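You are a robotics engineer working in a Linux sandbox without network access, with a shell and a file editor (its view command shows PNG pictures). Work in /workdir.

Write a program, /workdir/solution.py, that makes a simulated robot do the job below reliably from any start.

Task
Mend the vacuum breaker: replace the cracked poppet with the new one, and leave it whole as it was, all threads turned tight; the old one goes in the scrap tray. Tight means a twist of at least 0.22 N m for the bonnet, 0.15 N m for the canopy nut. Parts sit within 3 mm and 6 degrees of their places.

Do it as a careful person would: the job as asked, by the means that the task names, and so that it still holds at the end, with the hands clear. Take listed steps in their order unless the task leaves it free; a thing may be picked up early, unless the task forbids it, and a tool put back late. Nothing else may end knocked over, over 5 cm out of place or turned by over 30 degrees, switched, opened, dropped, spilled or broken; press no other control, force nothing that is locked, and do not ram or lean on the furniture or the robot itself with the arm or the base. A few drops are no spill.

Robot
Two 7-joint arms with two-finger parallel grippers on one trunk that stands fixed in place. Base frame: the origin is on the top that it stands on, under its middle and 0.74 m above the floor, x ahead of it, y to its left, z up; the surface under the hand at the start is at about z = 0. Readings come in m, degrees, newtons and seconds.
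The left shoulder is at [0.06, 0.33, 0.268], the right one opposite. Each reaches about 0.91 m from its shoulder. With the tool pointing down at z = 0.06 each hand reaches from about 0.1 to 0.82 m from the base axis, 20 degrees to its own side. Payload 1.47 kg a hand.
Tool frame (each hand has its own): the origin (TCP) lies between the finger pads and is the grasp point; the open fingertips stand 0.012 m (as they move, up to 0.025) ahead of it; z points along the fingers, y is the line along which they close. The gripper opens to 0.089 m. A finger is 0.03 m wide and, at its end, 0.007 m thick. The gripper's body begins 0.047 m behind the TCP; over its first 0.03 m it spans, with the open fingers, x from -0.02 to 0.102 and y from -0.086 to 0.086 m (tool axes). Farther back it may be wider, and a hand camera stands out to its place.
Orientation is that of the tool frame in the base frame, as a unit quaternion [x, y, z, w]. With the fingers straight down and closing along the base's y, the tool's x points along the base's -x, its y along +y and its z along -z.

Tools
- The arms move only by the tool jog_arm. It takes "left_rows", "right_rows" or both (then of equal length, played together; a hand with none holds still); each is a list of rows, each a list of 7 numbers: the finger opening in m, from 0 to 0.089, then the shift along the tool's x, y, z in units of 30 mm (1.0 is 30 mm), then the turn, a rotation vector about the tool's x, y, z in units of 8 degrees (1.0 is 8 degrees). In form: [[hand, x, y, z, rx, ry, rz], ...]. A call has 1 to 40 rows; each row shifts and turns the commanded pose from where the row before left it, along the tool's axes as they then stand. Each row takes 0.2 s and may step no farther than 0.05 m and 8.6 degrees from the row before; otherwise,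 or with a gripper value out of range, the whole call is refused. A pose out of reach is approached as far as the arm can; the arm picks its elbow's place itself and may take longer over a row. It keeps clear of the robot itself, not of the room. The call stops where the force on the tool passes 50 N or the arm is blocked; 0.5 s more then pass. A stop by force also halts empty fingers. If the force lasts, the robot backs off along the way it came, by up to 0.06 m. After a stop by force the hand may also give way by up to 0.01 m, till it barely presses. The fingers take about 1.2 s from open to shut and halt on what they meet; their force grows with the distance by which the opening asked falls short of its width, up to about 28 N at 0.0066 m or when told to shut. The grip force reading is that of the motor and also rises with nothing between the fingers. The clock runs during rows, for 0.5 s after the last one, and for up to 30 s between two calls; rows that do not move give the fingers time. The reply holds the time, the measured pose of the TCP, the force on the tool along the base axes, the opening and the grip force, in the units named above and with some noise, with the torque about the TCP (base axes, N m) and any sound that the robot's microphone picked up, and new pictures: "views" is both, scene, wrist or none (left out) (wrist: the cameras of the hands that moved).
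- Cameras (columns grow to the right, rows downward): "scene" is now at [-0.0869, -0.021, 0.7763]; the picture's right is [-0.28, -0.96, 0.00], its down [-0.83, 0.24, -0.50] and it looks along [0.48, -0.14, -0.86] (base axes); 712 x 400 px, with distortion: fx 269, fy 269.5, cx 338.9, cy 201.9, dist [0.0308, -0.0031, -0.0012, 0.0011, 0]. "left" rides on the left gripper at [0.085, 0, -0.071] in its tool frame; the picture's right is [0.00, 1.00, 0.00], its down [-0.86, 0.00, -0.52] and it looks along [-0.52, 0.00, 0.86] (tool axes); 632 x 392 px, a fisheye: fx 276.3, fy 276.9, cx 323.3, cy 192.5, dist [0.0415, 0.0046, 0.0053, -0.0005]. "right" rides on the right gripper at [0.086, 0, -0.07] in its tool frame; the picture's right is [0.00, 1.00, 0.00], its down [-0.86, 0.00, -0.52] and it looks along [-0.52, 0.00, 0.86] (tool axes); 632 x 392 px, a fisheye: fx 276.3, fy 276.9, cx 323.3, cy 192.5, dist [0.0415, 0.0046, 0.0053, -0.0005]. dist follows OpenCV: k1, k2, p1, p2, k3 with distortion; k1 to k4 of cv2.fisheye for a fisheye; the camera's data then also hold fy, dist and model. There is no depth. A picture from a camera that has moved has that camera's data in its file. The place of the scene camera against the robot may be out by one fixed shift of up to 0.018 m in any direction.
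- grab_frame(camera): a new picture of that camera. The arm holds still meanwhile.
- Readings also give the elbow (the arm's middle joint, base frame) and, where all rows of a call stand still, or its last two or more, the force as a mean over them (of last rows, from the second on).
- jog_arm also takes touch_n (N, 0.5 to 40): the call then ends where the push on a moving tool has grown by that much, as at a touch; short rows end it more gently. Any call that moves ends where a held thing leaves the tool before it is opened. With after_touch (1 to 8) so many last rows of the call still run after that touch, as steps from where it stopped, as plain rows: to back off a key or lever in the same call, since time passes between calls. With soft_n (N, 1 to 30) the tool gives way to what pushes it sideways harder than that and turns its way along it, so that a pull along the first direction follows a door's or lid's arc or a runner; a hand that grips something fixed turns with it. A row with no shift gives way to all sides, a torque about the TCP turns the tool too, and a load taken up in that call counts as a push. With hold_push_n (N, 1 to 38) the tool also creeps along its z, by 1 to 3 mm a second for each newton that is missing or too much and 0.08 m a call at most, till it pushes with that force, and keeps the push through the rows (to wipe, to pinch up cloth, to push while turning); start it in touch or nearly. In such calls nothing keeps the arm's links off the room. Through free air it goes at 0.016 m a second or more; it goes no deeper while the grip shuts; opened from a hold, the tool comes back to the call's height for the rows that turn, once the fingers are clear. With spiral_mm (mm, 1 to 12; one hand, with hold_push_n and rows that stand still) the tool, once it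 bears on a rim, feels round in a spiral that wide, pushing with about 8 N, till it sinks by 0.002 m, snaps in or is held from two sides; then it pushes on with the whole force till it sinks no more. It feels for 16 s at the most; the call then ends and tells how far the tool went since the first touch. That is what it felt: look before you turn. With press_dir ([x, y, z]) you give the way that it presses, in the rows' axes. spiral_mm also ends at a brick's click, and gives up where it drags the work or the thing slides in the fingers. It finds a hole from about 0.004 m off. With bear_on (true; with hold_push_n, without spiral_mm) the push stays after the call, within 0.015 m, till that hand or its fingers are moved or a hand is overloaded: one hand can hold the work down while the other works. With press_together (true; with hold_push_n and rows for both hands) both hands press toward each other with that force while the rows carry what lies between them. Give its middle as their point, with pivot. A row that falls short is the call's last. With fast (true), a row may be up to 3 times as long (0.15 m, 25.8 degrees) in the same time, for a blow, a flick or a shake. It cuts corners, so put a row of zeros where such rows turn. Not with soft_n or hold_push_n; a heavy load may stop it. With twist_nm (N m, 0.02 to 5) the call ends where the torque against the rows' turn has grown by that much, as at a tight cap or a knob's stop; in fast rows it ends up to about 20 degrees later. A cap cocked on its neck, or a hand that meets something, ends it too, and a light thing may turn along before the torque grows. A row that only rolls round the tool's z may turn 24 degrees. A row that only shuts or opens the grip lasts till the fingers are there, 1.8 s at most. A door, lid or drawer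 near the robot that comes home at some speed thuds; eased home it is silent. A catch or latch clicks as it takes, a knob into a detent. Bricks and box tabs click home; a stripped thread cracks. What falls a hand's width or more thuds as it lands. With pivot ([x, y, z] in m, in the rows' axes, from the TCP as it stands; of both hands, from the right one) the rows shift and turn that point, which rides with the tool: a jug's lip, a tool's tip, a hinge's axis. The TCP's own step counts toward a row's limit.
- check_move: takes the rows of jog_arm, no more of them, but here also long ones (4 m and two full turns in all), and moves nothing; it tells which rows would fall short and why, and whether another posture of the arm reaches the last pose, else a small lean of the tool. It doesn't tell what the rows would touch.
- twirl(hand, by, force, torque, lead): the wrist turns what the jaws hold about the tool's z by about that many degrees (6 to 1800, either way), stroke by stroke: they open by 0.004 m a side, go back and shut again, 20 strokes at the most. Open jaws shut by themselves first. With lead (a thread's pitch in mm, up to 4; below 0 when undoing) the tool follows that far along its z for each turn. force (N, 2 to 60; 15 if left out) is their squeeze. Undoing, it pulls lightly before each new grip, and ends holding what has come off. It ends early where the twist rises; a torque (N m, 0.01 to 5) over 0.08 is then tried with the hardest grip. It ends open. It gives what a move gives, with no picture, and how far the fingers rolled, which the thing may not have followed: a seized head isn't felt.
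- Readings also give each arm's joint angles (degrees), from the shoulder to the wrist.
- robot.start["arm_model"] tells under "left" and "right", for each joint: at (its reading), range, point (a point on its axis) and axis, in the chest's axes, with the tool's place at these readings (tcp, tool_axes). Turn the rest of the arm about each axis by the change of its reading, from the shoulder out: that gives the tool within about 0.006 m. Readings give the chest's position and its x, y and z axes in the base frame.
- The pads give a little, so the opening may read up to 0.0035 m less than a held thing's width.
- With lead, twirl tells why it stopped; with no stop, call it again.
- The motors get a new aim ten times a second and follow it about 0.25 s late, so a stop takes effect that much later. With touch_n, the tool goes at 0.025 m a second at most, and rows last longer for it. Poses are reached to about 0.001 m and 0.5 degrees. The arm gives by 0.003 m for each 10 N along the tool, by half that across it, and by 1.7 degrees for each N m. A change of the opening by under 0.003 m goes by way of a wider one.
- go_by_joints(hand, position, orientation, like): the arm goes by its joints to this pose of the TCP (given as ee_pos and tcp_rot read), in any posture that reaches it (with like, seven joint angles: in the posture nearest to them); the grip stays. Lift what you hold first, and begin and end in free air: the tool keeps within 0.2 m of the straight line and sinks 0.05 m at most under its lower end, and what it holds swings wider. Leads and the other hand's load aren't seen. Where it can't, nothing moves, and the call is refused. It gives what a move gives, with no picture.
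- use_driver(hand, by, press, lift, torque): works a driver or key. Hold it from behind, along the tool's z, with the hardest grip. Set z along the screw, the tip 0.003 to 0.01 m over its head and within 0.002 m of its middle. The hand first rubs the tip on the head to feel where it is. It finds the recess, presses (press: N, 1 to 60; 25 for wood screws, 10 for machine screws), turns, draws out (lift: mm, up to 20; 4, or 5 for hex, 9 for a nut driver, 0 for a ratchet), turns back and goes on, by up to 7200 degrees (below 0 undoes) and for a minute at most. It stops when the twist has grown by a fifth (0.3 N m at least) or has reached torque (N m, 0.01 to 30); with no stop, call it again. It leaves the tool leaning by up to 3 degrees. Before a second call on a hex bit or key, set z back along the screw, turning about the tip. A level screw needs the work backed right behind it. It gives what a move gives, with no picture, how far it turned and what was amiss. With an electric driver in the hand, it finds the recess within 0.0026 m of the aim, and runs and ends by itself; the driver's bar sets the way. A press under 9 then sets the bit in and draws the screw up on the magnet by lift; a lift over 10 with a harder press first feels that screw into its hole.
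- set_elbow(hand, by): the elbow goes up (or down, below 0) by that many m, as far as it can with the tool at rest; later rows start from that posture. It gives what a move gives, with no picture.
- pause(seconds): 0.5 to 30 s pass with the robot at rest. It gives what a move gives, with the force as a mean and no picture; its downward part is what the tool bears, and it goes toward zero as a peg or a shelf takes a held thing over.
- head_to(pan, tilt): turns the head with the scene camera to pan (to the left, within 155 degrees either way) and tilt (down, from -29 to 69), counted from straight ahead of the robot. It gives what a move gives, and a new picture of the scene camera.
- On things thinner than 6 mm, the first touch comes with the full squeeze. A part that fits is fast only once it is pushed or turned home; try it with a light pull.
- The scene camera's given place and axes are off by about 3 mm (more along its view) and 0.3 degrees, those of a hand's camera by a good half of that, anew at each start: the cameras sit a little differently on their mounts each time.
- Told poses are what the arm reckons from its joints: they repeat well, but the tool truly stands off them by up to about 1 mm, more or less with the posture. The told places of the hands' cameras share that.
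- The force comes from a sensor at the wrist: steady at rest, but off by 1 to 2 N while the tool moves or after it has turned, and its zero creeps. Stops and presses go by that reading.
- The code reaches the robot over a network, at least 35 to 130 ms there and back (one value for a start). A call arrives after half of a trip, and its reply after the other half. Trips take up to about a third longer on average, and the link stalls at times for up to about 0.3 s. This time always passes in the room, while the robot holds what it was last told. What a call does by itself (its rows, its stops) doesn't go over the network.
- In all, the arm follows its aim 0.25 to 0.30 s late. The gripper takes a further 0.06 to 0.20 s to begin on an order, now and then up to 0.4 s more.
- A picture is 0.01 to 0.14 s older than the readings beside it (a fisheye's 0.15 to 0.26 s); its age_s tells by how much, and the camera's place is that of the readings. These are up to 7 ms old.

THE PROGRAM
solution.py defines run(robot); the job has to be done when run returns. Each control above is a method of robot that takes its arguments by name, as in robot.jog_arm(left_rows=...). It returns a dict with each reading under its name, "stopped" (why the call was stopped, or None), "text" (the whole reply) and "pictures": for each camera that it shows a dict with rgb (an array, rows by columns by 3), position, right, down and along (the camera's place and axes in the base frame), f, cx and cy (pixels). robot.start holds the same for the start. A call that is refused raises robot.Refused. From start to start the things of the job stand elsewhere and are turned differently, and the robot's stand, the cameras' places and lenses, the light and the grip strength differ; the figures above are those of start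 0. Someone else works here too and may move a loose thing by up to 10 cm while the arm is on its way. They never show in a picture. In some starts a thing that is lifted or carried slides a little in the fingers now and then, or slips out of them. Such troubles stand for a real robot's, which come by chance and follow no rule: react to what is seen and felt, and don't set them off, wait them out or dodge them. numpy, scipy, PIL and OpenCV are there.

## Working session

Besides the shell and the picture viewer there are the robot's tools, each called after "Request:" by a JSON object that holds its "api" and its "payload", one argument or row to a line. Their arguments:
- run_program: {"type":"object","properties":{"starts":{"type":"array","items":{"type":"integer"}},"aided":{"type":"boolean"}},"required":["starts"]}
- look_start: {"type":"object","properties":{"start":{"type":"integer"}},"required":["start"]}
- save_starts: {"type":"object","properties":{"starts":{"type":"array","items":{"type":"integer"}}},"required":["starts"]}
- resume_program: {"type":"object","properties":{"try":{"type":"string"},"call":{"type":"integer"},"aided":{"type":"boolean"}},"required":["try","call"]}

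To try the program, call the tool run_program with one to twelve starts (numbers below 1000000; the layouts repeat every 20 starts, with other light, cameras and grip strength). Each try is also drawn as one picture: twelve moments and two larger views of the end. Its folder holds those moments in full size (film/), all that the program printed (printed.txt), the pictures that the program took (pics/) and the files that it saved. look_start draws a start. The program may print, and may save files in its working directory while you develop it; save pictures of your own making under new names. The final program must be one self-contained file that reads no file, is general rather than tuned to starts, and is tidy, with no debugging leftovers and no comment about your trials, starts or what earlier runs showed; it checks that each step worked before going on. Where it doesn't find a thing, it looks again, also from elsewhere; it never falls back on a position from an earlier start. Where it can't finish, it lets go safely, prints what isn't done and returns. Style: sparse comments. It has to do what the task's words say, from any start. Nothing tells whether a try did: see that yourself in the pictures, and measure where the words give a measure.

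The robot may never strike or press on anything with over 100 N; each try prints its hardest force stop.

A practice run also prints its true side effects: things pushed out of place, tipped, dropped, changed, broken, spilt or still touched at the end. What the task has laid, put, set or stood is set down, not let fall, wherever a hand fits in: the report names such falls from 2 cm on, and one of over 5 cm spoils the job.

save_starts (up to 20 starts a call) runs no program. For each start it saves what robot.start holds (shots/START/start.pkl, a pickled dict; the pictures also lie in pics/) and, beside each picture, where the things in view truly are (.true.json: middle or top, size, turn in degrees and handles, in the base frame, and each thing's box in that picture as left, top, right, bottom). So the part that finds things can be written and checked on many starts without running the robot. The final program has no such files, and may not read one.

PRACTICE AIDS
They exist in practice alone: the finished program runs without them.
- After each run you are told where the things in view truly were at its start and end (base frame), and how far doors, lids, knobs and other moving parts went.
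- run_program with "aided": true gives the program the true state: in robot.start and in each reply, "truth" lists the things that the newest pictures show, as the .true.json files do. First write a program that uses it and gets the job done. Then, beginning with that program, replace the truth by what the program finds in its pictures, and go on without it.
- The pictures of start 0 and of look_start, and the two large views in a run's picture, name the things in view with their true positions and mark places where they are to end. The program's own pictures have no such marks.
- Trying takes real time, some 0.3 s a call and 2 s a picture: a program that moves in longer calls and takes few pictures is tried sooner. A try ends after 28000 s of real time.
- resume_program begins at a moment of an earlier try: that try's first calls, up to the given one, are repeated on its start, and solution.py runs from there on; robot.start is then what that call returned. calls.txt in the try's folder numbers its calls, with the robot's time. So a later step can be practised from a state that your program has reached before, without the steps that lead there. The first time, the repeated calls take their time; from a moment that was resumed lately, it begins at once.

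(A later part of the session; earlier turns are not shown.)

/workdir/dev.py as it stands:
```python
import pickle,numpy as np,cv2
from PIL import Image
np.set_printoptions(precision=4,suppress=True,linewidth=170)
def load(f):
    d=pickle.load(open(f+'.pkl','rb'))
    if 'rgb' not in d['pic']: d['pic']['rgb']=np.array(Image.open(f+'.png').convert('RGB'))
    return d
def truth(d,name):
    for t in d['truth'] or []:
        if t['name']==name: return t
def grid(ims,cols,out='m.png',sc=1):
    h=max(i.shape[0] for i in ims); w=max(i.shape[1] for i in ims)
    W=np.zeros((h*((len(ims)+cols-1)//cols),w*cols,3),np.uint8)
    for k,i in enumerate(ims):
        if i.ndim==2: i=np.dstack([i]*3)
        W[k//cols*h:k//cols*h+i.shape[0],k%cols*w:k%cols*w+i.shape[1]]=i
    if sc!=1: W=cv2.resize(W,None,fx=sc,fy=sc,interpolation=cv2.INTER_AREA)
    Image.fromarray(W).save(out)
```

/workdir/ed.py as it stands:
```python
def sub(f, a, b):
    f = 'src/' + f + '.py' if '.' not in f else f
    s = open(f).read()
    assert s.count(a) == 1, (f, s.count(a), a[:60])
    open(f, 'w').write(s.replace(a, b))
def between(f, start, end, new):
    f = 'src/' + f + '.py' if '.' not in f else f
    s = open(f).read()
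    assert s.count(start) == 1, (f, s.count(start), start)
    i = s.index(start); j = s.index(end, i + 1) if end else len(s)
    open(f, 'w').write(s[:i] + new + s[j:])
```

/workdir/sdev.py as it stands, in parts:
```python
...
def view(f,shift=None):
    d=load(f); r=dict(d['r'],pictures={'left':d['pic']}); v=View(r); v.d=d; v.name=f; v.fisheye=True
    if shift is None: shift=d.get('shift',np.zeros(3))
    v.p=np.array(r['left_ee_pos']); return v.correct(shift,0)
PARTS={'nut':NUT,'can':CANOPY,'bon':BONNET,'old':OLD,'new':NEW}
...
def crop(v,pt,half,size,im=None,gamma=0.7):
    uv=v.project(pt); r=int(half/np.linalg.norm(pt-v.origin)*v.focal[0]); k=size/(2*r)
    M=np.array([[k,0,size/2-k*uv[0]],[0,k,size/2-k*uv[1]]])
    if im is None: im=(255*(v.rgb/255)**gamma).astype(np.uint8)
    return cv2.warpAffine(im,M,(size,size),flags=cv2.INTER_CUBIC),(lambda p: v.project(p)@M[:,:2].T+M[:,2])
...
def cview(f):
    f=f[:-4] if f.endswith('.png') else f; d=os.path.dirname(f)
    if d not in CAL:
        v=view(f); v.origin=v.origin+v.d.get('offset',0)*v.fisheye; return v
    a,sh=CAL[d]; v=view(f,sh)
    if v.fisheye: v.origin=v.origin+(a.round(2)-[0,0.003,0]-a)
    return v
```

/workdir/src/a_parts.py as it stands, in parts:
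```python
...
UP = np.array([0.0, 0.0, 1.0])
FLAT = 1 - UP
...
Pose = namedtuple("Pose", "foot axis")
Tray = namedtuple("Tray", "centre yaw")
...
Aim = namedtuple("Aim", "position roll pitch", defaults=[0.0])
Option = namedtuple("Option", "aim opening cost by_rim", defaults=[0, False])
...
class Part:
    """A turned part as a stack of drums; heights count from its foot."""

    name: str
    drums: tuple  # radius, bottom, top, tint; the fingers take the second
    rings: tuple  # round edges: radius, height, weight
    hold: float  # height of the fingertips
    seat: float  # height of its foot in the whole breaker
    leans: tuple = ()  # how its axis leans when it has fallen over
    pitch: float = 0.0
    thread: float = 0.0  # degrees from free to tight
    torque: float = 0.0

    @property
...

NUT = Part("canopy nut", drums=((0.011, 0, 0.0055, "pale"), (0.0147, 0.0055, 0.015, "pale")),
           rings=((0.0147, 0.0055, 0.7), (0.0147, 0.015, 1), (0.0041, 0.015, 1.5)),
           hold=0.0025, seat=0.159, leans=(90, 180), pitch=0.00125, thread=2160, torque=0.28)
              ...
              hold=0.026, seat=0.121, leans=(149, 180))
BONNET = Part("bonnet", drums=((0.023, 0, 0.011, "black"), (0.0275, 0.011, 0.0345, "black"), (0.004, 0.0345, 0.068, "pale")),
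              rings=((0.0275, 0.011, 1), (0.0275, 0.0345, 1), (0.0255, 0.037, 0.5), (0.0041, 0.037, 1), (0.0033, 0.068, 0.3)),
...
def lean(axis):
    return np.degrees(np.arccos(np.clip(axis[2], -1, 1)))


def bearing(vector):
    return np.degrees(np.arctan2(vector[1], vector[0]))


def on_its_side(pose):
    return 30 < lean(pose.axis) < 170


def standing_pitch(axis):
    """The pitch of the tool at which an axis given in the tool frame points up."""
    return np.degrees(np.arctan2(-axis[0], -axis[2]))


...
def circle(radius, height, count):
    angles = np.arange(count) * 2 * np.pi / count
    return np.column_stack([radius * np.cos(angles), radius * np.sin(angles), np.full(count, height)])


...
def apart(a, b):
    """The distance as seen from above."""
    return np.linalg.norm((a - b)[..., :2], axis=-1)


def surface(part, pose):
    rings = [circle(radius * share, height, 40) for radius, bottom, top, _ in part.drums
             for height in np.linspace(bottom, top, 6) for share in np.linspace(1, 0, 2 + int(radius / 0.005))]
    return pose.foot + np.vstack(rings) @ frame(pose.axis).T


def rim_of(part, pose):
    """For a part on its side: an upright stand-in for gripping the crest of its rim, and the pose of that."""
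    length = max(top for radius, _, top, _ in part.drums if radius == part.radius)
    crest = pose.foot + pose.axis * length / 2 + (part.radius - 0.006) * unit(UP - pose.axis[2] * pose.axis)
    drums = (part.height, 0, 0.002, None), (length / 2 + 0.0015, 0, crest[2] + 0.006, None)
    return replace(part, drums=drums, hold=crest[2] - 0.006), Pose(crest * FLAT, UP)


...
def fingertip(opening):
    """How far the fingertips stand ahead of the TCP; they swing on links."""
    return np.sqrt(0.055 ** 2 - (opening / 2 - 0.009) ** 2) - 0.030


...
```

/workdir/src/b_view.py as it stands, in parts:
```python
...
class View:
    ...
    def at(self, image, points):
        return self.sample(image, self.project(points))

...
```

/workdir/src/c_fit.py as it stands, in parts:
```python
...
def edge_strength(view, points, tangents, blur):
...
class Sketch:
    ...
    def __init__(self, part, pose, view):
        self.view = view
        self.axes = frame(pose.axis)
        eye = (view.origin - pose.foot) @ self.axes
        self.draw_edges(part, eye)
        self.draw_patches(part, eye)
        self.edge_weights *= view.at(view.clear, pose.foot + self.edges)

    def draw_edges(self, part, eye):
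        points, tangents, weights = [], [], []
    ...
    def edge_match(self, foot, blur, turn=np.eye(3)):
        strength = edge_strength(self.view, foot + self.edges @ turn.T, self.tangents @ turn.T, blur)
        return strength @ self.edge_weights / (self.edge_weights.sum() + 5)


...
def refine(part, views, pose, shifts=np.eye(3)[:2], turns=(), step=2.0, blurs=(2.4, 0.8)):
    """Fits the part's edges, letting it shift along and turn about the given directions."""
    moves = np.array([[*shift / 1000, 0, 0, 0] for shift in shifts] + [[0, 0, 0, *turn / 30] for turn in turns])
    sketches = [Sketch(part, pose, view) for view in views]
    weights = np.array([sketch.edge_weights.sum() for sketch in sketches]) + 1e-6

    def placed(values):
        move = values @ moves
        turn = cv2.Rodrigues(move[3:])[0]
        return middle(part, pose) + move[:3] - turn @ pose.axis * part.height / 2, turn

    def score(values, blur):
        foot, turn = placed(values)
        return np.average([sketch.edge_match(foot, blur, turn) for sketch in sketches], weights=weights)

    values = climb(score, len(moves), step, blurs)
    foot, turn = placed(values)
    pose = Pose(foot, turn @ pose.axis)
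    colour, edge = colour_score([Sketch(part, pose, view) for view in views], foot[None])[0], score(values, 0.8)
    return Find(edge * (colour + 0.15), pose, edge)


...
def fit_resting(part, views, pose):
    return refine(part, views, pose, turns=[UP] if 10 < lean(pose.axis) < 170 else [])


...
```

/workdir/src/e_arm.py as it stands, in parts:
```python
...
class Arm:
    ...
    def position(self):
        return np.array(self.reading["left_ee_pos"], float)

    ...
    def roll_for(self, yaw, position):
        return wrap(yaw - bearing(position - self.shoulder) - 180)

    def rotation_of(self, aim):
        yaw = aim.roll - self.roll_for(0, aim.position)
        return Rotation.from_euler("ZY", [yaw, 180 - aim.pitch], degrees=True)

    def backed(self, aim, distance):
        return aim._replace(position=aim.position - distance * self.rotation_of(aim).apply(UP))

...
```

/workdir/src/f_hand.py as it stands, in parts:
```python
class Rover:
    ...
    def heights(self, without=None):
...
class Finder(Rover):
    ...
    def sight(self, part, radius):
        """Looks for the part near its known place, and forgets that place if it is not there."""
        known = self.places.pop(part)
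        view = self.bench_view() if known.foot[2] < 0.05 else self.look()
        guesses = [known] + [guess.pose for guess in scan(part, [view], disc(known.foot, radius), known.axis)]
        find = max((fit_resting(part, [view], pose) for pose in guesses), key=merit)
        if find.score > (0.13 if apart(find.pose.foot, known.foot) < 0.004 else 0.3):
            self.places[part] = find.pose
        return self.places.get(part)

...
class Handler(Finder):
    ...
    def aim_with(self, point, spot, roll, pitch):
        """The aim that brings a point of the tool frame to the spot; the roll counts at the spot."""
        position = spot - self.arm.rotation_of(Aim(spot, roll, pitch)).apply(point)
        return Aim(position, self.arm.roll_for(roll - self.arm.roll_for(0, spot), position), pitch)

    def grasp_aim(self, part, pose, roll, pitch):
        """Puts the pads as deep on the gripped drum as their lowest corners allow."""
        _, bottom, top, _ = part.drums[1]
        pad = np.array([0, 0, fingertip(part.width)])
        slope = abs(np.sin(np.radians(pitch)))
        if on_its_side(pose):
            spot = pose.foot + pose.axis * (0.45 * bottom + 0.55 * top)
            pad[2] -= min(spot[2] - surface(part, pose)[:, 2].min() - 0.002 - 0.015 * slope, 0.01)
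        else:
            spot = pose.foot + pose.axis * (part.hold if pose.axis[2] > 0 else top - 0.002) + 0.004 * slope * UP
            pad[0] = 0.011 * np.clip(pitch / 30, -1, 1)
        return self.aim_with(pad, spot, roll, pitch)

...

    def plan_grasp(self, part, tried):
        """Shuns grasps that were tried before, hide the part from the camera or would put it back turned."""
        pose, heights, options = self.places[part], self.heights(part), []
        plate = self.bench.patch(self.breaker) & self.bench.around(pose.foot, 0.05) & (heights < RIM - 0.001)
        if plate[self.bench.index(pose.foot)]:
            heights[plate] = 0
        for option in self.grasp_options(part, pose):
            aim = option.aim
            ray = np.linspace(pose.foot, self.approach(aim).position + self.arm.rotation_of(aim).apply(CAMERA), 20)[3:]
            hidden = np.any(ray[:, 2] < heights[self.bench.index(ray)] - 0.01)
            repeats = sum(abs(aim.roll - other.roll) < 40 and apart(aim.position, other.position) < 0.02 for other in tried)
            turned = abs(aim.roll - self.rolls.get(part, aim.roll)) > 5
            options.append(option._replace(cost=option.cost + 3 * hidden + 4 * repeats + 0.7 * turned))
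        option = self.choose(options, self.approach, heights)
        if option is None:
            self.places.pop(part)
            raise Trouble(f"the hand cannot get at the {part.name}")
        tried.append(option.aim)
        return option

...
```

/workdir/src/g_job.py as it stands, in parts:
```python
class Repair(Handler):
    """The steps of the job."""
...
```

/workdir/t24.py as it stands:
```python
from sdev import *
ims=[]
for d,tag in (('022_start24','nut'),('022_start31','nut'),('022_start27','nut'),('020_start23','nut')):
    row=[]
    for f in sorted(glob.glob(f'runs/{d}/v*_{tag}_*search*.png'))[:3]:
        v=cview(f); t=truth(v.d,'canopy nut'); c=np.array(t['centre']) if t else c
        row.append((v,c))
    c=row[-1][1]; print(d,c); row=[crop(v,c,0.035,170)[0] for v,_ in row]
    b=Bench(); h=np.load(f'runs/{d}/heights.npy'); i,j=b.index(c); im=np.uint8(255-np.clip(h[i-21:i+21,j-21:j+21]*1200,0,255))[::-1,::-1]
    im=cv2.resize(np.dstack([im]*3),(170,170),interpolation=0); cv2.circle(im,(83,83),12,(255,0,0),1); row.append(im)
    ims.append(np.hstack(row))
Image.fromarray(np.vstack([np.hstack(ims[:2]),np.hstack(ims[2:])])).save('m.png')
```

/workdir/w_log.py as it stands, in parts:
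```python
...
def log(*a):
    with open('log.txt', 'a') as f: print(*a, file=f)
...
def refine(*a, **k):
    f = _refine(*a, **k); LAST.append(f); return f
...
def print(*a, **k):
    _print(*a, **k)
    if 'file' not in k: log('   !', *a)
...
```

View /workdir/m.png

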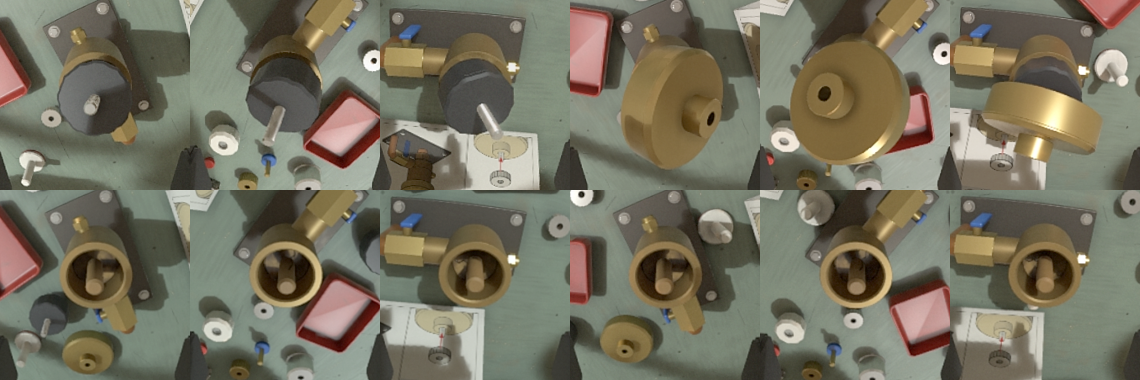

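```bash
cd /workdir && python3 - <<'E'
s=open('t24.py').read()
s=s.replace("for v,_ in row]","for v,_ in (row*2)[:3]]").replace("Image.fromarray(np.vstack([np.hstack(ims[:2]),np.hstack(ims[2:])]","""fs=sorted(glob.glob('runs/022_start27/v3[5-9]*_nut_*.png')); fs=[f for f in fs if 'search' not in f][:6]+sorted(glob.glob('runs/020_start23/v*_nut_*inspect*.png'))*2
print([os.path.basename(f) for f in fs]); r3=[]
for f in fs:
    v=cview(f); r3.append(crop(v,np.array(truth(v.d,'canopy nut')['centre']),0.025,170)[0])
Image.fromarray(np.vstack([np.hstack(ims[:2]),np.hstack(ims[2:]),np.hstack(r3)]""")
open('t24.py','w').write(s)
E
python3 t24.py
```

```text
022_start24 [0.319 0.108 0.008]
022_start31 [ 0.451 -0.151  0.008]
022_start27 [ 0.325 -0.26   0.008]
020_start23 [ 0.282 -0.132  0.008]
['v369_nut_sight-bench_view.png', 'v372_nut_sight-bench_view.png', 'v376_nut_insert-inspect_held.png', 'v386_nut_insert-inspect_held.png', 'v396_nut_insert-inspect_held.png', 'v265_nut_insert-inspect_held.png', 'v265_nut_insert-inspect_held.png']Traceback (most recent call last):
  File "/workdir/t24.py", line 16, in <module>
    Image.fromarray(np.vstack([np.hstack(ims[:2]),np.hstack(ims[2:]),np.hstack(r3)])).save('m.png')
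                    ~~~~~~~~~^^^^^^^^^^^^^^^^^^^^^^^^^^^^^^^^^^^^^^^^^^^^^^^^^^^^^^^
    return _nx.concatenate(arrs, 0, dtype=dtype, casting=casting)
           ~~~~~~~~~~~~~~~^^^^^^^^^^^^^^^^^^^^^^^^^^^^^^^^^^^^^^^
ValueError: all the input array dimensions except for the concatenation axis must match exactly, but along dimension 1, the array at index 0 has size 1360 and the array at index 2 has size 1190
```

View /workdir/m.png

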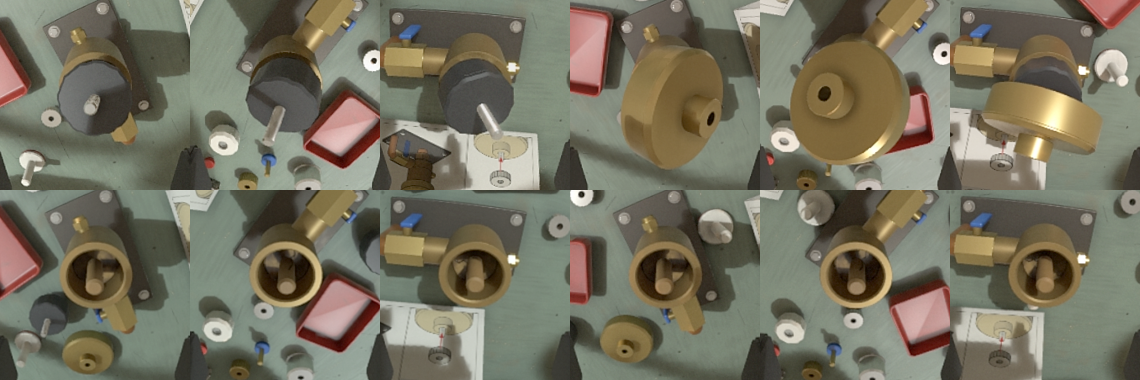

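```bash
cd /workdir && sed -i 's/np.hstack(r3)/np.hstack((r3*2)[:8])/' t24.py && python3 t24.py >/dev/null && echo ok
```

```text
ok
```

View /workdir/m.png

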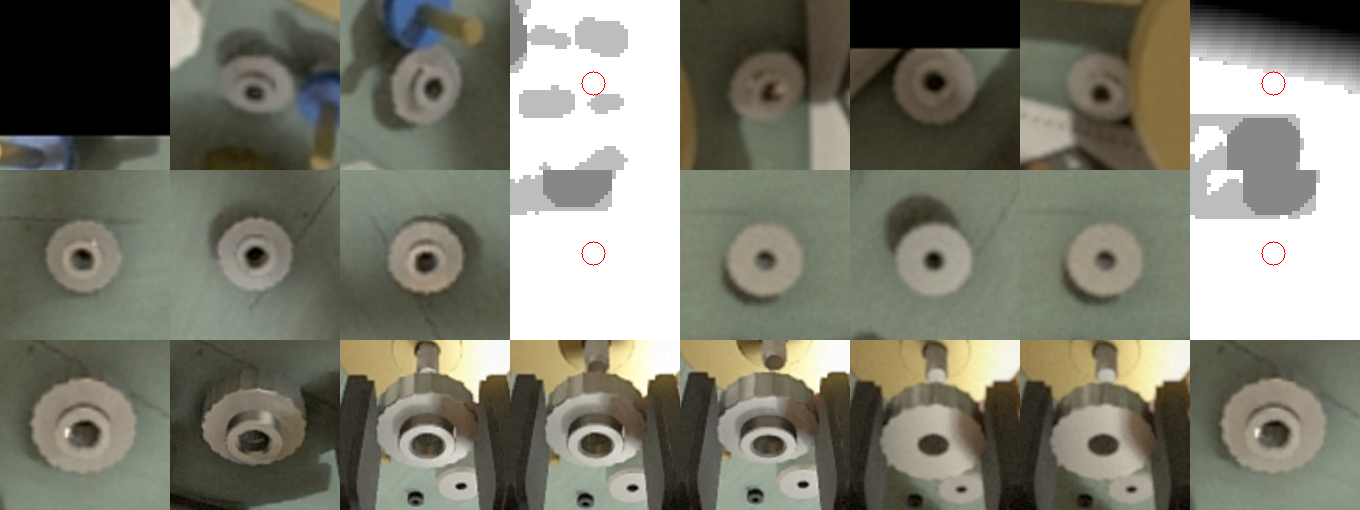

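```bash
cd /workdir && cat > t26.py <<'E'
from sdev import *
np.set_printoptions(precision=4,suppress=True)
fs=sorted(glob.glob('runs/022_start27/v3[5-9]*_nut_*.png')); fs=[f for f in fs if 'inspect' not in f]
vs=[cview(f) for f in fs]; print(len(vs))
best=[]
for rb in (0.0065,0.007,0.0075,0.008):
  for hw in (0.0055,0.0065,0.0075,0.0085):
   for H in (0.015,0.016):
    P=replace(NUT,drums=((rb,0,hw,'pale'),(0.0147,hw,H,'pale')),rings=((0.0147,hw,0.7),(0.0147,H,1),(0.0041,H,1.5),(rb,0,1),(rb,hw,1),(0.0041,0,1.5)))
    f=refine(P,vs,Pose(np.array([0.325,-0.26,H]),-UP)); best.append((round(f.edge,3),rb,hw,H,f.pose.foot))
for b in sorted(best,key=lambda b:-b[0])[:6]: print(b)
_,rb,hw,H,_=max(best,key=lambda b:b[0])
P=replace(NUT,drums=((rb,0,hw,'pale'),(0.0147,hw,0.015,'pale')),rings=((0.0147,hw,0.7),(0.0147,0.015,1),(0.0041,0.015,1.5),(rb,0,1),(rb,hw,1),(0.0041,0,1.5)))
B=replace(P,rings=((rb,0,1),(rb,hw,1)))
for d in ('022_start24','022_start31','022_start27','022_start29','022_start26','020_start23','021_start30'):
    al=sorted(glob.glob(f'runs/{d}/v*_nut_*.png')); se=[f for f in al if 'search' in f][-3:]
    sets=[se]+[[f] for f in al if 'sight' in f and f>se[0]][:2]
    o=d
    for s in sets:
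        vs=[cview(f) for f in s]; t=[x for x in (truth(v.d,'canopy nut') for v in vs) if x]
        if not t: continue
        t=t[-1]; c=np.array(t['centre'])*FLAT
        up=refine(P,vs,Pose(c,UP)); dn=refine(P,vs,Pose(c+0.015*UP,-UP))
        ring=circle(rb,0,24); tang=np.cross(UP,ring)/rb
        bs=np.mean([np.maximum(*[edge_strength(v,dn.pose.foot+ring-z*UP,tang,0.8) for z in (0,hw)]).mean() for v in vs if v.at(v.clear,c[None])[0]>0.5])
        o+=f" | t{t['tilt']} up {up.score:.2f} down {dn.score:.2f} boss {bs:.2f}"
    print(o)
E
python3 t26.py
```

```text
5
(np.float64(0.615), 0.007, 0.0055, 0.015, array([ 0.3251, -0.2604,  0.015 ]))
(np.float64(0.61), 0.0075, 0.0055, 0.015, array([ 0.3251, -0.2605,  0.015 ]))
(np.float64(0.605), 0.007, 0.0065, 0.015, array([ 0.3251, -0.2604,  0.015 ]))
(np.float64(0.603), 0.0075, 0.0065, 0.015, array([ 0.3252, -0.2603,  0.015 ]))
(np.float64(0.599), 0.008, 0.0055, 0.015, array([ 0.3251, -0.2605,  0.015 ]))
(np.float64(0.593), 0.0065, 0.0055, 0.015, array([ 0.3252, -0.2609,  0.015 ]))
022_start24 | t180 up 0.45 down 0.54 boss 0.61
022_start31 | t180 up 0.51 down 0.37 boss 0.57
022_start27 | t180 up 0.68 down 0.58 boss 0.63 | t180 up 0.46 down 0.57 boss 0.62 | t180 up 0.35 down 0.52 boss 0.48
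022_start29 | t180 up 0.55 down 0.50 boss 0.65 | t180 up 0.56 down 0.56 boss 0.61 | t180 up 0.43 down 0.52 boss 0.49
022_start26 | t0 up 0.00 down 0.00 boss nan
020_start23 | t0 up 0.69 down 0.44 boss 0.49 | t0 up 0.66 down 0.33 boss 0.33 | t0 up 0.68 down 0.23 boss 0.06
021_start30 | t0 up 0.56 down 0.27 boss 0.62 | t0 up 0.72 down 0.33 boss 0.36 | t0 up 0.67 down 0.23 boss 0.07
numpy/_core/fromnumeric.py:3860: RuntimeWarning: Mean of empty slice.
  return _methods._mean(a, axis=axis, dtype=dtype,
numpy/_core/_methods.py:144: RuntimeWarning: invalid value encountered in scalar divide
  ret = ret.dtype.type(ret / rcount)
```

```bash
cd /workdir && python3 - <<'E'
from ed import *
sub('c_fit','''        return strength @ self.edge_weights / (self.edge_weights.sum() + 5)''','''        return strength @ self.edge_weights / (self.edge_total + 5)''')
sub('c_fit','''        self.edge_weights *= view.at(view.clear, pose.foot + self.edges)
''','''        self.edge_weights *= view.at(view.clear, pose.foot + self.edges)
        self.edge_total = np.maximum(self.edge_weights, 0).sum() + 1e-6
''')
sub('c_fit','weights = np.array([sketch.edge_weights.sum() for sketch in sketches]) + 1e-6','weights = [sketch.edge_total for sketch in sketches]')
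sub('a_parts','# round edges: radius, height, weight','# round edges: radius, height, weight (below 0 where there must be none)')
E
cat > t26.py <<'E'
from sdev import *
np.set_printoptions(precision=4,suppress=True)
rb,hw=0.0072,0.0055
S=[]
for d in ('022_start24','022_start31','022_start27','022_start29','020_start23','021_start30'):
    al=sorted(glob.glob(f'runs/{d}/v*_nut_*.png')); se=[f for f in al if 'search' in f][-3:]
    for s in [se]+[[f] for f in al if 'sight' in f and f>se[0]][:2]:
        vs=[cview(f) for f in s]; t=[x for x in (truth(v.d,'canopy nut') for v in vs) if x]
        if t: S.append((vs,t[-1]))
print([(len(v),t['tilt']) for v,t in S])
for r0,w0 in ((0.009,0),(0.0085,-2),(0.0095,-2),(0.009,-3)):
    P=replace(NUT,drums=((rb,0,hw,'pale'),(0.0147,hw,0.015,'pale')),rings=((0.0147,hw,0.7),(0.0147,0.015,1),(0.0041,0.015,1.5),(rb,0,1),(rb,hw,1),(0.0041,0,1.5),(r0,0.015,w0)))
    o=f'{r0} {w0}'
    for vs,t in S:
        c=np.array(t['centre'])*FLAT
        up=refine(P,vs,Pose(c,UP)); dn=refine(P,vs,Pose(c+0.015*UP,-UP))
        o+=f" | {up.score:.2f} {dn.score:.2f} {apart(up.pose.foot,c)*1e3:.1f}"
    print(o)
E
python3 t26.py
```

```text
[(3, 180), (3, 180), (3, 180), (1, 180), (1, 180), (3, 180), (1, 180), (1, 180), (2, 0), (1, 0), (1, 0), (2, 0), (1, 0), (1, 0)]
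0.009 0 | 0.45 0.53 2.4 | 0.51 0.42 0.9 | 0.68 0.60 0.6 | 0.46 0.57 2.0 | 0.35 0.55 0.4 | 0.55 0.52 1.0 | 0.56 0.56 1.2 | 0.43 0.54 0.4 | 0.69 0.40 0.5 | 0.66 0.32 0.2 | 0.68 0.22 0.4 | 0.56 0.27 0.9 | 0.72 0.31 0.6 | 0.67 0.23 0.8
0.0085 -2 | 0.14 0.53 2.7 | 0.29 0.42 1.1 | 0.43 0.60 0.8 | 0.30 0.57 0.7 | 0.09 0.55 1.5 | 0.13 0.52 1.8 | 0.36 0.56 0.0 | 0.10 0.54 1.5 | 0.65 0.40 0.5 | 0.64 0.32 0.3 | 0.65 0.22 0.3 | 0.45 0.27 0.2 | 0.68 0.31 0.7 | 0.65 0.23 0.8
0.0095 -2 | 0.21 0.53 2.2 | 0.37 0.42 0.1 | 0.52 0.60 0.5 | 0.03 0.57 3.3 | 0.12 0.55 1.0 | 0.36 0.52 1.1 | 0.36 0.56 1.3 | 0.21 0.54 0.5 | 0.67 0.40 0.5 | 0.65 0.32 0.2 | 0.63 0.22 0.4 | 0.47 0.27 0.7 | 0.68 0.31 0.6 | 0.62 0.23 0.8
0.009 -3 | 0.11 0.53 2.0 | 0.24 0.42 1.0 | 0.37 0.60 0.7 | 0.23 0.57 0.5 | -0.01 0.55 1.2 | 0.17 0.52 1.5 | 0.28 0.56 0.6 | 0.12 0.54 0.5 | 0.65 0.40 0.6 | 0.64 0.32 0.1 | 0.63 0.22 0.3 | 0.43 0.27 0.6 | 0.68 0.31 0.6 | 0.54 0.23 1.0
```

```bash
cd /workdir && python3 - <<'E'
from ed import *
between('a_parts','NUT = Part(','BONNET = Part(','''NUT = Part("canopy nut", drums=((0.0072, 0, 0.0055, "pale"), (0.0147, 0.0055, 0.015, "pale")),
           rings=((0.0041, 0, 1.5), (0.0072, 0, 1), (0.0072, 0.0055, 1), (0.0147, 0.0055, 0.7),
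                  (0.0147, 0.015, 1), (0.0085, 0.015, -2), (0.0041, 0.015, 1.5)),
           hold=0.0025, seat=0.159, leans=(36, 90, 180), pitch=0.00125, thread=2160, torque=0.28)
CANOPY = Part("canopy", drums=((0.042, 0, 0.0208, "brass"), (0.013, 0.0208, 0.038, "brass")),
              rings=((0.042, 0, 0.7), (0.042, 0.0208, 1), (0.0128, 0.038, 0.7), (0.0045, 0.038, 1.5)),
              hold=0.026, seat=0.121)
''')
between('a_parts','def on_its_side(pose):','def standing_pitch','''def upside_down(part, pose):
    return Pose(pose.foot + part.height * pose.axis, -pose.axis)


''')
between('f_hand','    def grasp_aim(self, part, pose, roll, pitch):','    def plan_grasp(','''    def skew(self, aim, pose):
        """The pitch at which the part would stand upright if it were gripped at the aim."""
        return standing_pitch(self.arm.rotation_of(aim).inv().apply(pose.axis))

    def grasp_aims(self, part, pose, yaws, pitches=()):
        """Aims with the pads as deep on the gripped drum as the rest of the part and the bench allow."""
        _, bottom, top, _ = part.drums[1]
        tip, floor = fingertip(part.width), surface(part, pose)[:, 2].min()
        stances = [(0, -0.009), (0, 0.009)] + [(pitch, 0) for pitch in (0, -15, 15, -30, 30, -45, -58, *pitches)]
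        for yaw, (pitch, aside) in product(yaws, stances):
            if lean(pose.axis) < 70:
                corner, depth = self.skew(Aim(pose.foot, self.arm.roll_for(yaw, pose.foot), pitch), pose), 0
                spot = pose.foot + pose.axis * (part.hold + 0.004 * abs(np.sin(np.radians(corner))))
            else:
                corner, depth = pitch * (lean(pose.axis) > 170), 0.01
                spot = pose.foot + pose.axis * (0.45 * bottom + 0.55 * top)
            pad = np.array([aside + 0.011 * np.clip(corner / 30, -1, 1), 0, tip - depth])
            aim = self.aim_with(pad, spot, self.arm.roll_for(yaw, spot), pitch)
            cos, sin = np.cos(np.radians(pitch)), abs(np.sin(np.radians(pitch)))
            yield self.arm.backed(aim, max(floor + 0.002 + tip * cos + 0.015 * sin - aim.position[2], 0) / cos), aside

    def grasp_options(self, part, pose):
        """Cheapest are those from which the part can be stood upright."""
        slant, lengthwise = lean(pose.axis), bearing(pose.axis) + np.array([0, 180])
        yaws = [] if 30 < slant < 170 else [roll - self.arm.roll_for(0, pose.foot) for roll in self.ROLLS]
        aims = list(self.grasp_aims(part, pose, yaws))
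        if 5 < slant < 170:
            aims += self.grasp_aims(part, pose, lengthwise, [slant, -slant] if slant < 60 else [])
        for aim, aside in aims:
            skew = self.skew(aim, pose)
            left_over = abs(skew - np.clip(skew, *self.PITCH_RANGES[0]))
            cost = (np.interp(abs(skew), [4, 5, 80], [0, 2, 4]) + np.interp(left_over, [33, 50, 60, 95, 130], [0, 3, 8, 8, 20])
                    + np.interp(aim.pitch, [-60, 0, 15, 30], [4, 0, 1, 3]) + 400 * abs(aside))
            yield Option(aim, part.width + 0.02, cost)
            yield Option(aim, part.width + 0.01, cost + 2)
        if 70 < slant < 170:
            rim, place = rim_of(part, pose)
            for aim, aside in self.grasp_aims(rim, place, lengthwise + 90):
                yield Option(aim, rim.width + 0.02, 13 + abs(aim.pitch) / 15 + 400 * abs(aside), True)

''')
sub('f_hand','''        find = max((fit_resting(part, [view], pose) for pose in guesses), key=merit)
''','''        if 180 in part.leans and abs(known.axis[2]) > 0.99:
            guesses += [upside_down(part, pose) for pose in guesses]
        find = max((fit_resting(part, [view], pose) for pose in guesses), key=merit)
''')
E
cat > t27.py <<'E'
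from sdev import *
import types
np.set_printoptions(precision=4,suppress=True)
ALL={p.name:p for p in PARTS.values()}
def job_of(d,f):
    st=pickle.load(open('shots/0/start.pkl','rb')); j=Repair(types.SimpleNamespace(start=st,Refused=KeyError))
    v=cview(f); j.breaker=v.d['breaker']; j.bench.heights=np.load(f'runs/{d}/heights.npy'); j.places={ALL[k]:Pose(*p) for k,p in v.d['places'].items()}
    j.arm.reading=v.d['r']; j.arm.ordered=j.arm.position,j.arm.rotation; j.arm.can_follow=lambda a:True; j.tray=Tray(np.array([0.2,-0.05,0]),0)
    return j
if __name__=='__main__':
  for d,c in (('022_start24',[0.319,0.108]),('022_start31',[0.451,-0.151]),('022_start27',[0.325,-0.26])):
    j=job_of(d,sorted(glob.glob(f'runs/{d}/v*_nut_*search*.png'))[-1]); print(d,open(f'runs/{d}/log.txt').read().count('check left'))
    for pose in (Pose(np.array([*c,0]),UP),Pose(np.array([*c,0.015]),-UP)):
        j.places[NUT]=pose; t=time.time()
        try: o=j.plan_grasp(NUT,[]); print(o,round(time.time()-t,1))
        except Trouble as e: print(e)
E
python3 t27.py | sed 's/np.float64//g; s/\(\.[0-9]\{4\}\)[0-9]*/\1/g'; grep -m2 'check left' runs/022_start31/log.txt
```

```text
022_start24 0
the hand cannot get at the canopy nut
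the hand cannot get at the canopy nut
022_start31 0
the hand cannot get at the canopy nut
the hand cannot get at the canopy nut
022_start27 0
Option(aim=Aim(position=array([ 0.325 , -0.26  ,  0.0272]), roll=(-105.0), pitch=0), opening=0.0494, cost=(0.3749), by_rim=False) 0.2
Option(aim=Aim(position=array([ 0.3149, -0.2616,  0.0301]), roll=(75.2242), pitch=-45), opening=0.0494, cost=(15.0745), by_rim=False) 0.2
```

```bash
cd /workdir && ls && wc -l src/*.py w_log.py w_drop.py && cat src/a_parts.py src/b_view.py
```

```text
backup_014.py
backup_014_dev.py
cal.pkl
cam.py
dev.py
ed.py
ev.sh
ev2.sh
ev3.sh
ex1.py
ex10.py
ex2.py
ex3.py
ex4.py
ex5.py
ex6.py
ex7.py
ex8.py
ex9.py
hough.py
hshow.py
kin.py
lf.sh
lib.py
m.png
m0.png
m1.png
mont.py
pics
prof.py
runs
sdev.py
shots
solution.py
src
st1.py
start0
t1.py
t10.py
t11.py
t12.py
t2.py
t20.py
t21.py
t22.py
t23.py
t24.py
t25.py
t26.py
t27.py
t3.py
t4.py
t5.py
t6.py
t7.py
t8.py
t9.py
tab.py
tab.txt
w_drop.py
w_log.py
w_truth.py
  207 src/a_parts.py
   92 src/b_view.py
  230 src/c_fit.py
   65 src/d_bench.py
  154 src/e_arm.py
  435 src/f_hand.py
  265 src/g_job.py
   98 w_log.py
   66 w_drop.py
 1612 total
"""Replaces the poppet of the vacuum breaker with the left arm, guided by its hand camera."""
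from collections import Counter, defaultdict, namedtuple
from copy import copy
from dataclasses import dataclass, replace
from functools import lru_cache
from itertools import product

import cv2
import numpy as np
from scipy import ndimage
from scipy.optimize import minimize
from scipy.spatial.transform import Rotation

UP = np.array([0.0, 0.0, 1.0])
FLAT = 1 - UP
WIDE = 0.089
CAMERA = np.array([0.085, 0.0, -0.071])
BODY_RADIUS, RIM, STUD = 0.031, 0.116, 0.173
TRAY_HALF, TRAY_FLOOR, TRAY_TOP = np.array([0.055, 0.045]), 0.004, 0.028

Pose = namedtuple("Pose", "foot axis")
Tray = namedtuple("Tray", "centre yaw")
Find = namedtuple("Find", "score pose edge", defaults=[None, 0.0])
Aim = namedtuple("Aim", "position roll pitch", defaults=[0.0])
Option = namedtuple("Option", "aim opening cost by_rim", defaults=[0, False])


@dataclass(frozen=True)
class Part:
    """A turned part as a stack of drums; heights count from its foot."""

    name: str
    drums: tuple  # radius, bottom, top, tint; the fingers take the second
    rings: tuple  # round edges: radius, height, weight (below 0 where there must be none)
    hold: float  # height of the fingertips
    seat: float  # height of its foot in the whole breaker
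    leans: tuple = ()  # how its axis leans when it has fallen over
    pitch: float = 0.0
    thread: float = 0.0  # degrees from free to tight
    torque: float = 0.0

    @property
    def radius(self):
        return max(drum[0] for drum in self.drums)

    @property
    def height(self):
        return max(drum[2] for drum in self.drums)

    @property
    def width(self):
        return 2 * self.drums[1][0]

    @property
    def entry(self):
        """The height of its foot as it first meets the breaker."""
        return STUD if self.seat > RIM else RIM

    def level(self, undone):
        """The height of its foot when it is so many degrees from tight."""
        return self.seat + np.clip(undone, 0, self.thread) / 360 * self.pitch


def poppet(name, tint, seal):
    drums = (0.0225, 0.001, 0.008, tint), (0.007, 0.008, 0.056, tint), (0.0053, 0.056, 0.058, tint), (0.0215, 0, 0.001, seal)
    rings = (0.0215, 0, 0.4), (0.0225, 0.001, 0.4), (0.0225, 0.008, 1), (0.007, 0.056, 0.7), (0.0053, 0.058, 0.7)
    return Part(name, drums, rings, hold=0.04, seat=0.075, leans=(108,))


NUT = Part("canopy nut", drums=((0.0072, 0, 0.0055, "pale"), (0.0147, 0.0055, 0.015, "pale")),
           rings=((0.0041, 0, 1.5), (0.0072, 0, 1), (0.0072, 0.0055, 1), (0.0147, 0.0055, 0.7),
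                  (0.0147, 0.015, 1), (0.0085, 0.015, -2), (0.0041, 0.015, 1.5)),
           hold=0.0025, seat=0.159, leans=(36, 90, 180), pitch=0.00125, thread=2160, torque=0.28)
CANOPY = Part("canopy", drums=((0.042, 0, 0.0208, "brass"), (0.013, 0.0208, 0.038, "brass")),
              rings=((0.042, 0, 0.7), (0.042, 0.0208, 1), (0.0128, 0.038, 0.7), (0.0045, 0.038, 1.5)),
              hold=0.026, seat=0.121)
BONNET = Part("bonnet", drums=((0.023, 0, 0.011, "black"), (0.0275, 0.011, 0.0345, "black"), (0.004, 0.0345, 0.068, "pale")),
              rings=((0.0275, 0.011, 1), (0.0275, 0.0345, 1), (0.0255, 0.037, 0.5), (0.0041, 0.037, 1), (0.0033, 0.068, 0.3)),
              hold=0.016, seat=0.105, leans=(90, 125), pitch=0.002, thread=1080, torque=0.4)
OLD = poppet("cracked poppet", "brown", "black")
NEW = poppet("new poppet", "pale", "red")
WHOLE = Part("vacuum breaker", drums=((0.03, 0.04, 0.121, "brass"), (0.042, 0.121, 0.142, "brass"),
                                      (0.0147, 0.164, 0.174, "pale")),
             rings=((0.042, 0.142, 1), (0.0147, 0.174, 2), (0.0043, 0.174, 1)), hold=0, seat=0)


class Trouble(Exception):
    """A step did not work out."""


def wrap(angle):
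    return (angle + 180) % 360 - 180


def unit(vector):
    return vector / (np.linalg.norm(vector, axis=-1, keepdims=True) + 1e-12)


def lean(axis):
    return np.degrees(np.arccos(np.clip(axis[2], -1, 1)))


def bearing(vector):
    return np.degrees(np.arctan2(vector[1], vector[0]))


def upside_down(part, pose):
    return Pose(pose.foot + part.height * pose.axis, -pose.axis)


def standing_pitch(axis):
    """The pitch of the tool at which an axis given in the tool frame points up."""
    return np.degrees(np.arctan2(-axis[0], -axis[2]))


def merit(find):
    return find.score


def ranked(finds):
    return sorted(finds, key=merit, reverse=True)


def middle(part, pose):
    return pose.foot + pose.axis * part.height / 2


def frame(axis):
    side = unit(np.cross(axis, [1, 0, 0] if abs(axis[0]) < 0.9 else [0, 1, 0]))
    return np.column_stack([np.cross(side, axis), side, axis])


def lattice(*ranges):
    return np.stack(np.meshgrid(*ranges, indexing="ij"), -1).astype(float)


def circle(radius, height, count):
    angles = np.arange(count) * 2 * np.pi / count
    return np.column_stack([radius * np.cos(angles), radius * np.sin(angles), np.full(count, height)])


def disc(centre, radius, spacing=0.003):
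    steps = np.arange(-int(radius / spacing), int(radius / spacing) + 1) * spacing
    offsets = lattice(steps, steps, [0]).reshape(-1, 3)
    return centre + offsets[np.linalg.norm(offsets, axis=1) <= radius]


def apart(a, b):
    """The distance as seen from above."""
    return np.linalg.norm((a - b)[..., :2], axis=-1)


def surface(part, pose):
    rings = [circle(radius * share, height, 40) for radius, bottom, top, _ in part.drums
             for height in np.linspace(bottom, top, 6) for share in np.linspace(1, 0, 2 + int(radius / 0.005))]
    return pose.foot + np.vstack(rings) @ frame(pose.axis).T


def rim_of(part, pose):
    """For a part on its side: an upright stand-in for gripping the crest of its rim, and the pose of that."""
    length = max(top for radius, _, top, _ in part.drums if radius == part.radius)
    crest = pose.foot + pose.axis * length / 2 + (part.radius - 0.006) * unit(UP - pose.axis[2] * pose.axis)
    drums = (part.height, 0, 0.002, None), (length / 2 + 0.0015, 0, crest[2] + 0.006, None)
    return replace(part, drums=drums, hold=crest[2] - 0.006), Pose(crest * FLAT, UP)


def tray_corners(tray):
    corners = lattice(*np.outer(TRAY_HALF, [-1, 1]), [0, TRAY_TOP]).reshape(-1, 3)
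    return tray.centre + Rotation.from_euler("z", tray.yaw, degrees=True).apply(corners)


def tray_depth(tray, points):
    """How far the points lie within the tray's outline, seen from above."""
    local = (points - tray.centre) @ Rotation.from_euler("z", tray.yaw, degrees=True).as_matrix()
    return np.min(TRAY_HALF - np.abs(local[..., :2]), axis=-1)


def fingertip(opening):
    """How far the fingertips stand ahead of the TCP; they swing on links."""
    return np.sqrt(0.055 ** 2 - (opening / 2 - 0.009) ** 2) - 0.030


def hand_blocks(opening):
    """The gripper as convex blocks, each by two sections: z, x from, x to, y from, y to."""
    tip, gap = fingertip(opening), opening / 2
    finger = [(tip, -0.015, 0.015, gap, gap + 0.007),
              (tip - 0.036, -0.016, 0.016, gap, gap + 0.016),
              (tip - 0.058, -0.017, 0.017, gap, gap + 0.036),
              (-0.09, -0.018, 0.018, 0.01, 0.05)]
    other = [(z, x0, x1, -y1, -y0) for z, x0, x1, y0, y1 in finger]
    palm = [(-0.047, -0.02, 0.02, -0.05, 0.05), (-0.1, -0.038, 0.038, -0.055, 0.055),
            (-0.3, -0.06, 0.06, -0.06, 0.06)]
    camera = [(-0.06, 0.06, 0.102, -0.025, 0.025), (-0.12, 0.02, 0.12, -0.03, 0.03)]
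    return [np.array(pair) for piece in (finger, other, palm, camera) for pair in zip(piece, piece[1:])]


def block_points(block, spacing):
    def steps(a, b):
        return np.linspace(a, b, 2 + int(np.max(np.abs(b - a)) / spacing))

    return np.vstack([lattice(steps(x0, x1), steps(y0, y1), [z]).reshape(-1, 3)
                      for z, x0, x1, y0, y1 in steps(*block)])


@lru_cache(maxsize=16)
def hand_points(opening):
    return np.vstack([block_points(block, 0.012) for block in hand_blocks(opening)])


def ramp(value, zero, one):
    return np.clip((value - zero) / (one - zero), 0, 1).astype(np.float32)


def band(value, zero, low, high, end):
    return ramp(value, zero, low) * ramp(value, end, high)


def classify(rgb):
    """How likely each pixel is of each tint, judged against the green mat; shade leaves greenness as it is."""
    red, light, blue = np.moveaxis(np.log(cv2.GaussianBlur(rgb, (0, 0), 1.2) + 4), -1, 0)
    green, warm = light - 0.6 * red - 0.4 * blue, red - blue
    mat = ndimage.binary_erosion((light > np.log(35)) & (green > 0.07) & (np.abs(warm) < 0.4), iterations=3)
    levels = 0.13, 0.05, np.log(100)
    if mat.sum() > 500:
        levels = np.median(green[mat]), np.percentile(warm[mat], 20), np.percentile(light[mat], 80)
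    green, warm, light = green - levels[0], warm - levels[1], light - levels[2]
    unshaded = warm + 0.22 * np.clip(light, -1.3, 0)
    grey = band(green, -0.26, -0.18, -0.08, -0.045) * band(warm, -0.25, -0.12, 0.5, 0.65)
    glare = ramp(rgb[..., 0], 225, 250)
    return {
        "pale": grey * ramp(light, -1.3, -0.7),
        "black": np.maximum(grey * ramp(light, 0.2, -0.3), ramp(light, -1.4, -1.8)),
        "brass": np.maximum(ramp(green, -0.09, -0.04) * ramp(unshaded, 0.25, 0.4), 0.6 * glare),
        "brown": band(green, -0.32, -0.22, -0.06, -0.02) * ramp(warm, 0.35, 0.5),
        "red": ramp(green, -0.22, -0.34) * ramp(warm, 0.1, 0.3),
        "mat": ramp(green, -0.085, -0.055) * ramp(np.abs(unshaded), 0.27, 0.17) * band(light, -2, -1.7, 0.5, 0.65),
    }


class View:
    """A picture of the hand camera with its colour classes and its edges."""

    def __init__(self, reading):
        picture = reading["pictures"]["left"]
        self.rgb = np.asarray(picture["rgb"], np.float32)
        self.origin = np.array(picture["position"], float)
        left, _, right = np.linalg.svd([picture["right"], picture["down"], picture["along"]])
        self.axes = left @ right
        self.focal = np.array([picture["f"], picture["fy"]])
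        self.centre = np.array([picture["cx"], picture["cy"]])
        self.dist = picture["dist"]
        self.tool = Rotation.from_quat(reading["left_tcp_rot"]).as_matrix()
        self.tints = classify(self.rgb)
        self.tensors = {}
        rows, columns = np.indices(self.rgb.shape[:2])
        self.clear = np.float32(np.hypot(columns - self.centre[0], rows - self.centre[1]) < 0.49 * self.rgb.shape[1])
        for block in hand_blocks(reading["left_opening"])[:7]:
            self.paint(self.clear, reading["left_ee_pos"] + block_points(block, 0.02) @ self.tool.T, 0)

    def correct(self, on_hand, in_room):
        self.origin = self.origin + self.tool @ on_hand + in_room
        return self

    def project(self, points):
        x, y, z = np.moveaxis((points - self.origin) @ self.axes.T, -1, 0)
        radius = np.hypot(x, y) + 1e-12
        angle = np.arctan2(radius, z)
        k, square = self.dist, angle * angle
        gain = angle * (1 + square * (k[0] + square * (k[1] + square * (k[2] + square * k[3])))) / radius
        return np.stack([x * gain, y * gain], -1) * self.focal + self.centre

    @staticmethod
    def sample(image, pixels):
        flat = np.clip(pixels, -9, 9999).astype(np.float32).reshape(1, -1, 2)
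        values = [cv2.remap(image, flat[:, i:i + 30000], None, cv2.INTER_LINEAR)[0]
                  for i in range(0, flat.shape[1], 30000)]
        return np.concatenate(values).reshape(pixels.shape[:-1] + image.shape[2:])

    def at(self, image, points):
        return self.sample(image, self.project(points))

    def paint(self, image, points, value):
        hull = cv2.convexHull(np.clip(self.project(points), -3000, 3000).astype(np.int32))
        cv2.fillConvexPoly(image, hull, value)
        cv2.polylines(image, [hull], True, value, 5)

    def without(self, points):
        """The same view, blind where the given thing stands."""
        other = copy(self)
        other.clear = self.clear.copy()
        self.paint(other.clear, points, 0)
        return other

    def tensor(self, blur):
        if blur not in self.tensors:
            image = cv2.GaussianBlur(np.log(self.rgb + 20), (0, 0), blur)
            dx, dy = cv2.Scharr(image, -1, 1, 0) / 32, cv2.Scharr(image, -1, 0, 1) / 32
            self.tensors[blur] = np.dstack([(dx * dx).mean(2), (dx * dy).mean(2), (dy * dy).mean(2)])
        return self.tensors[blur]
```

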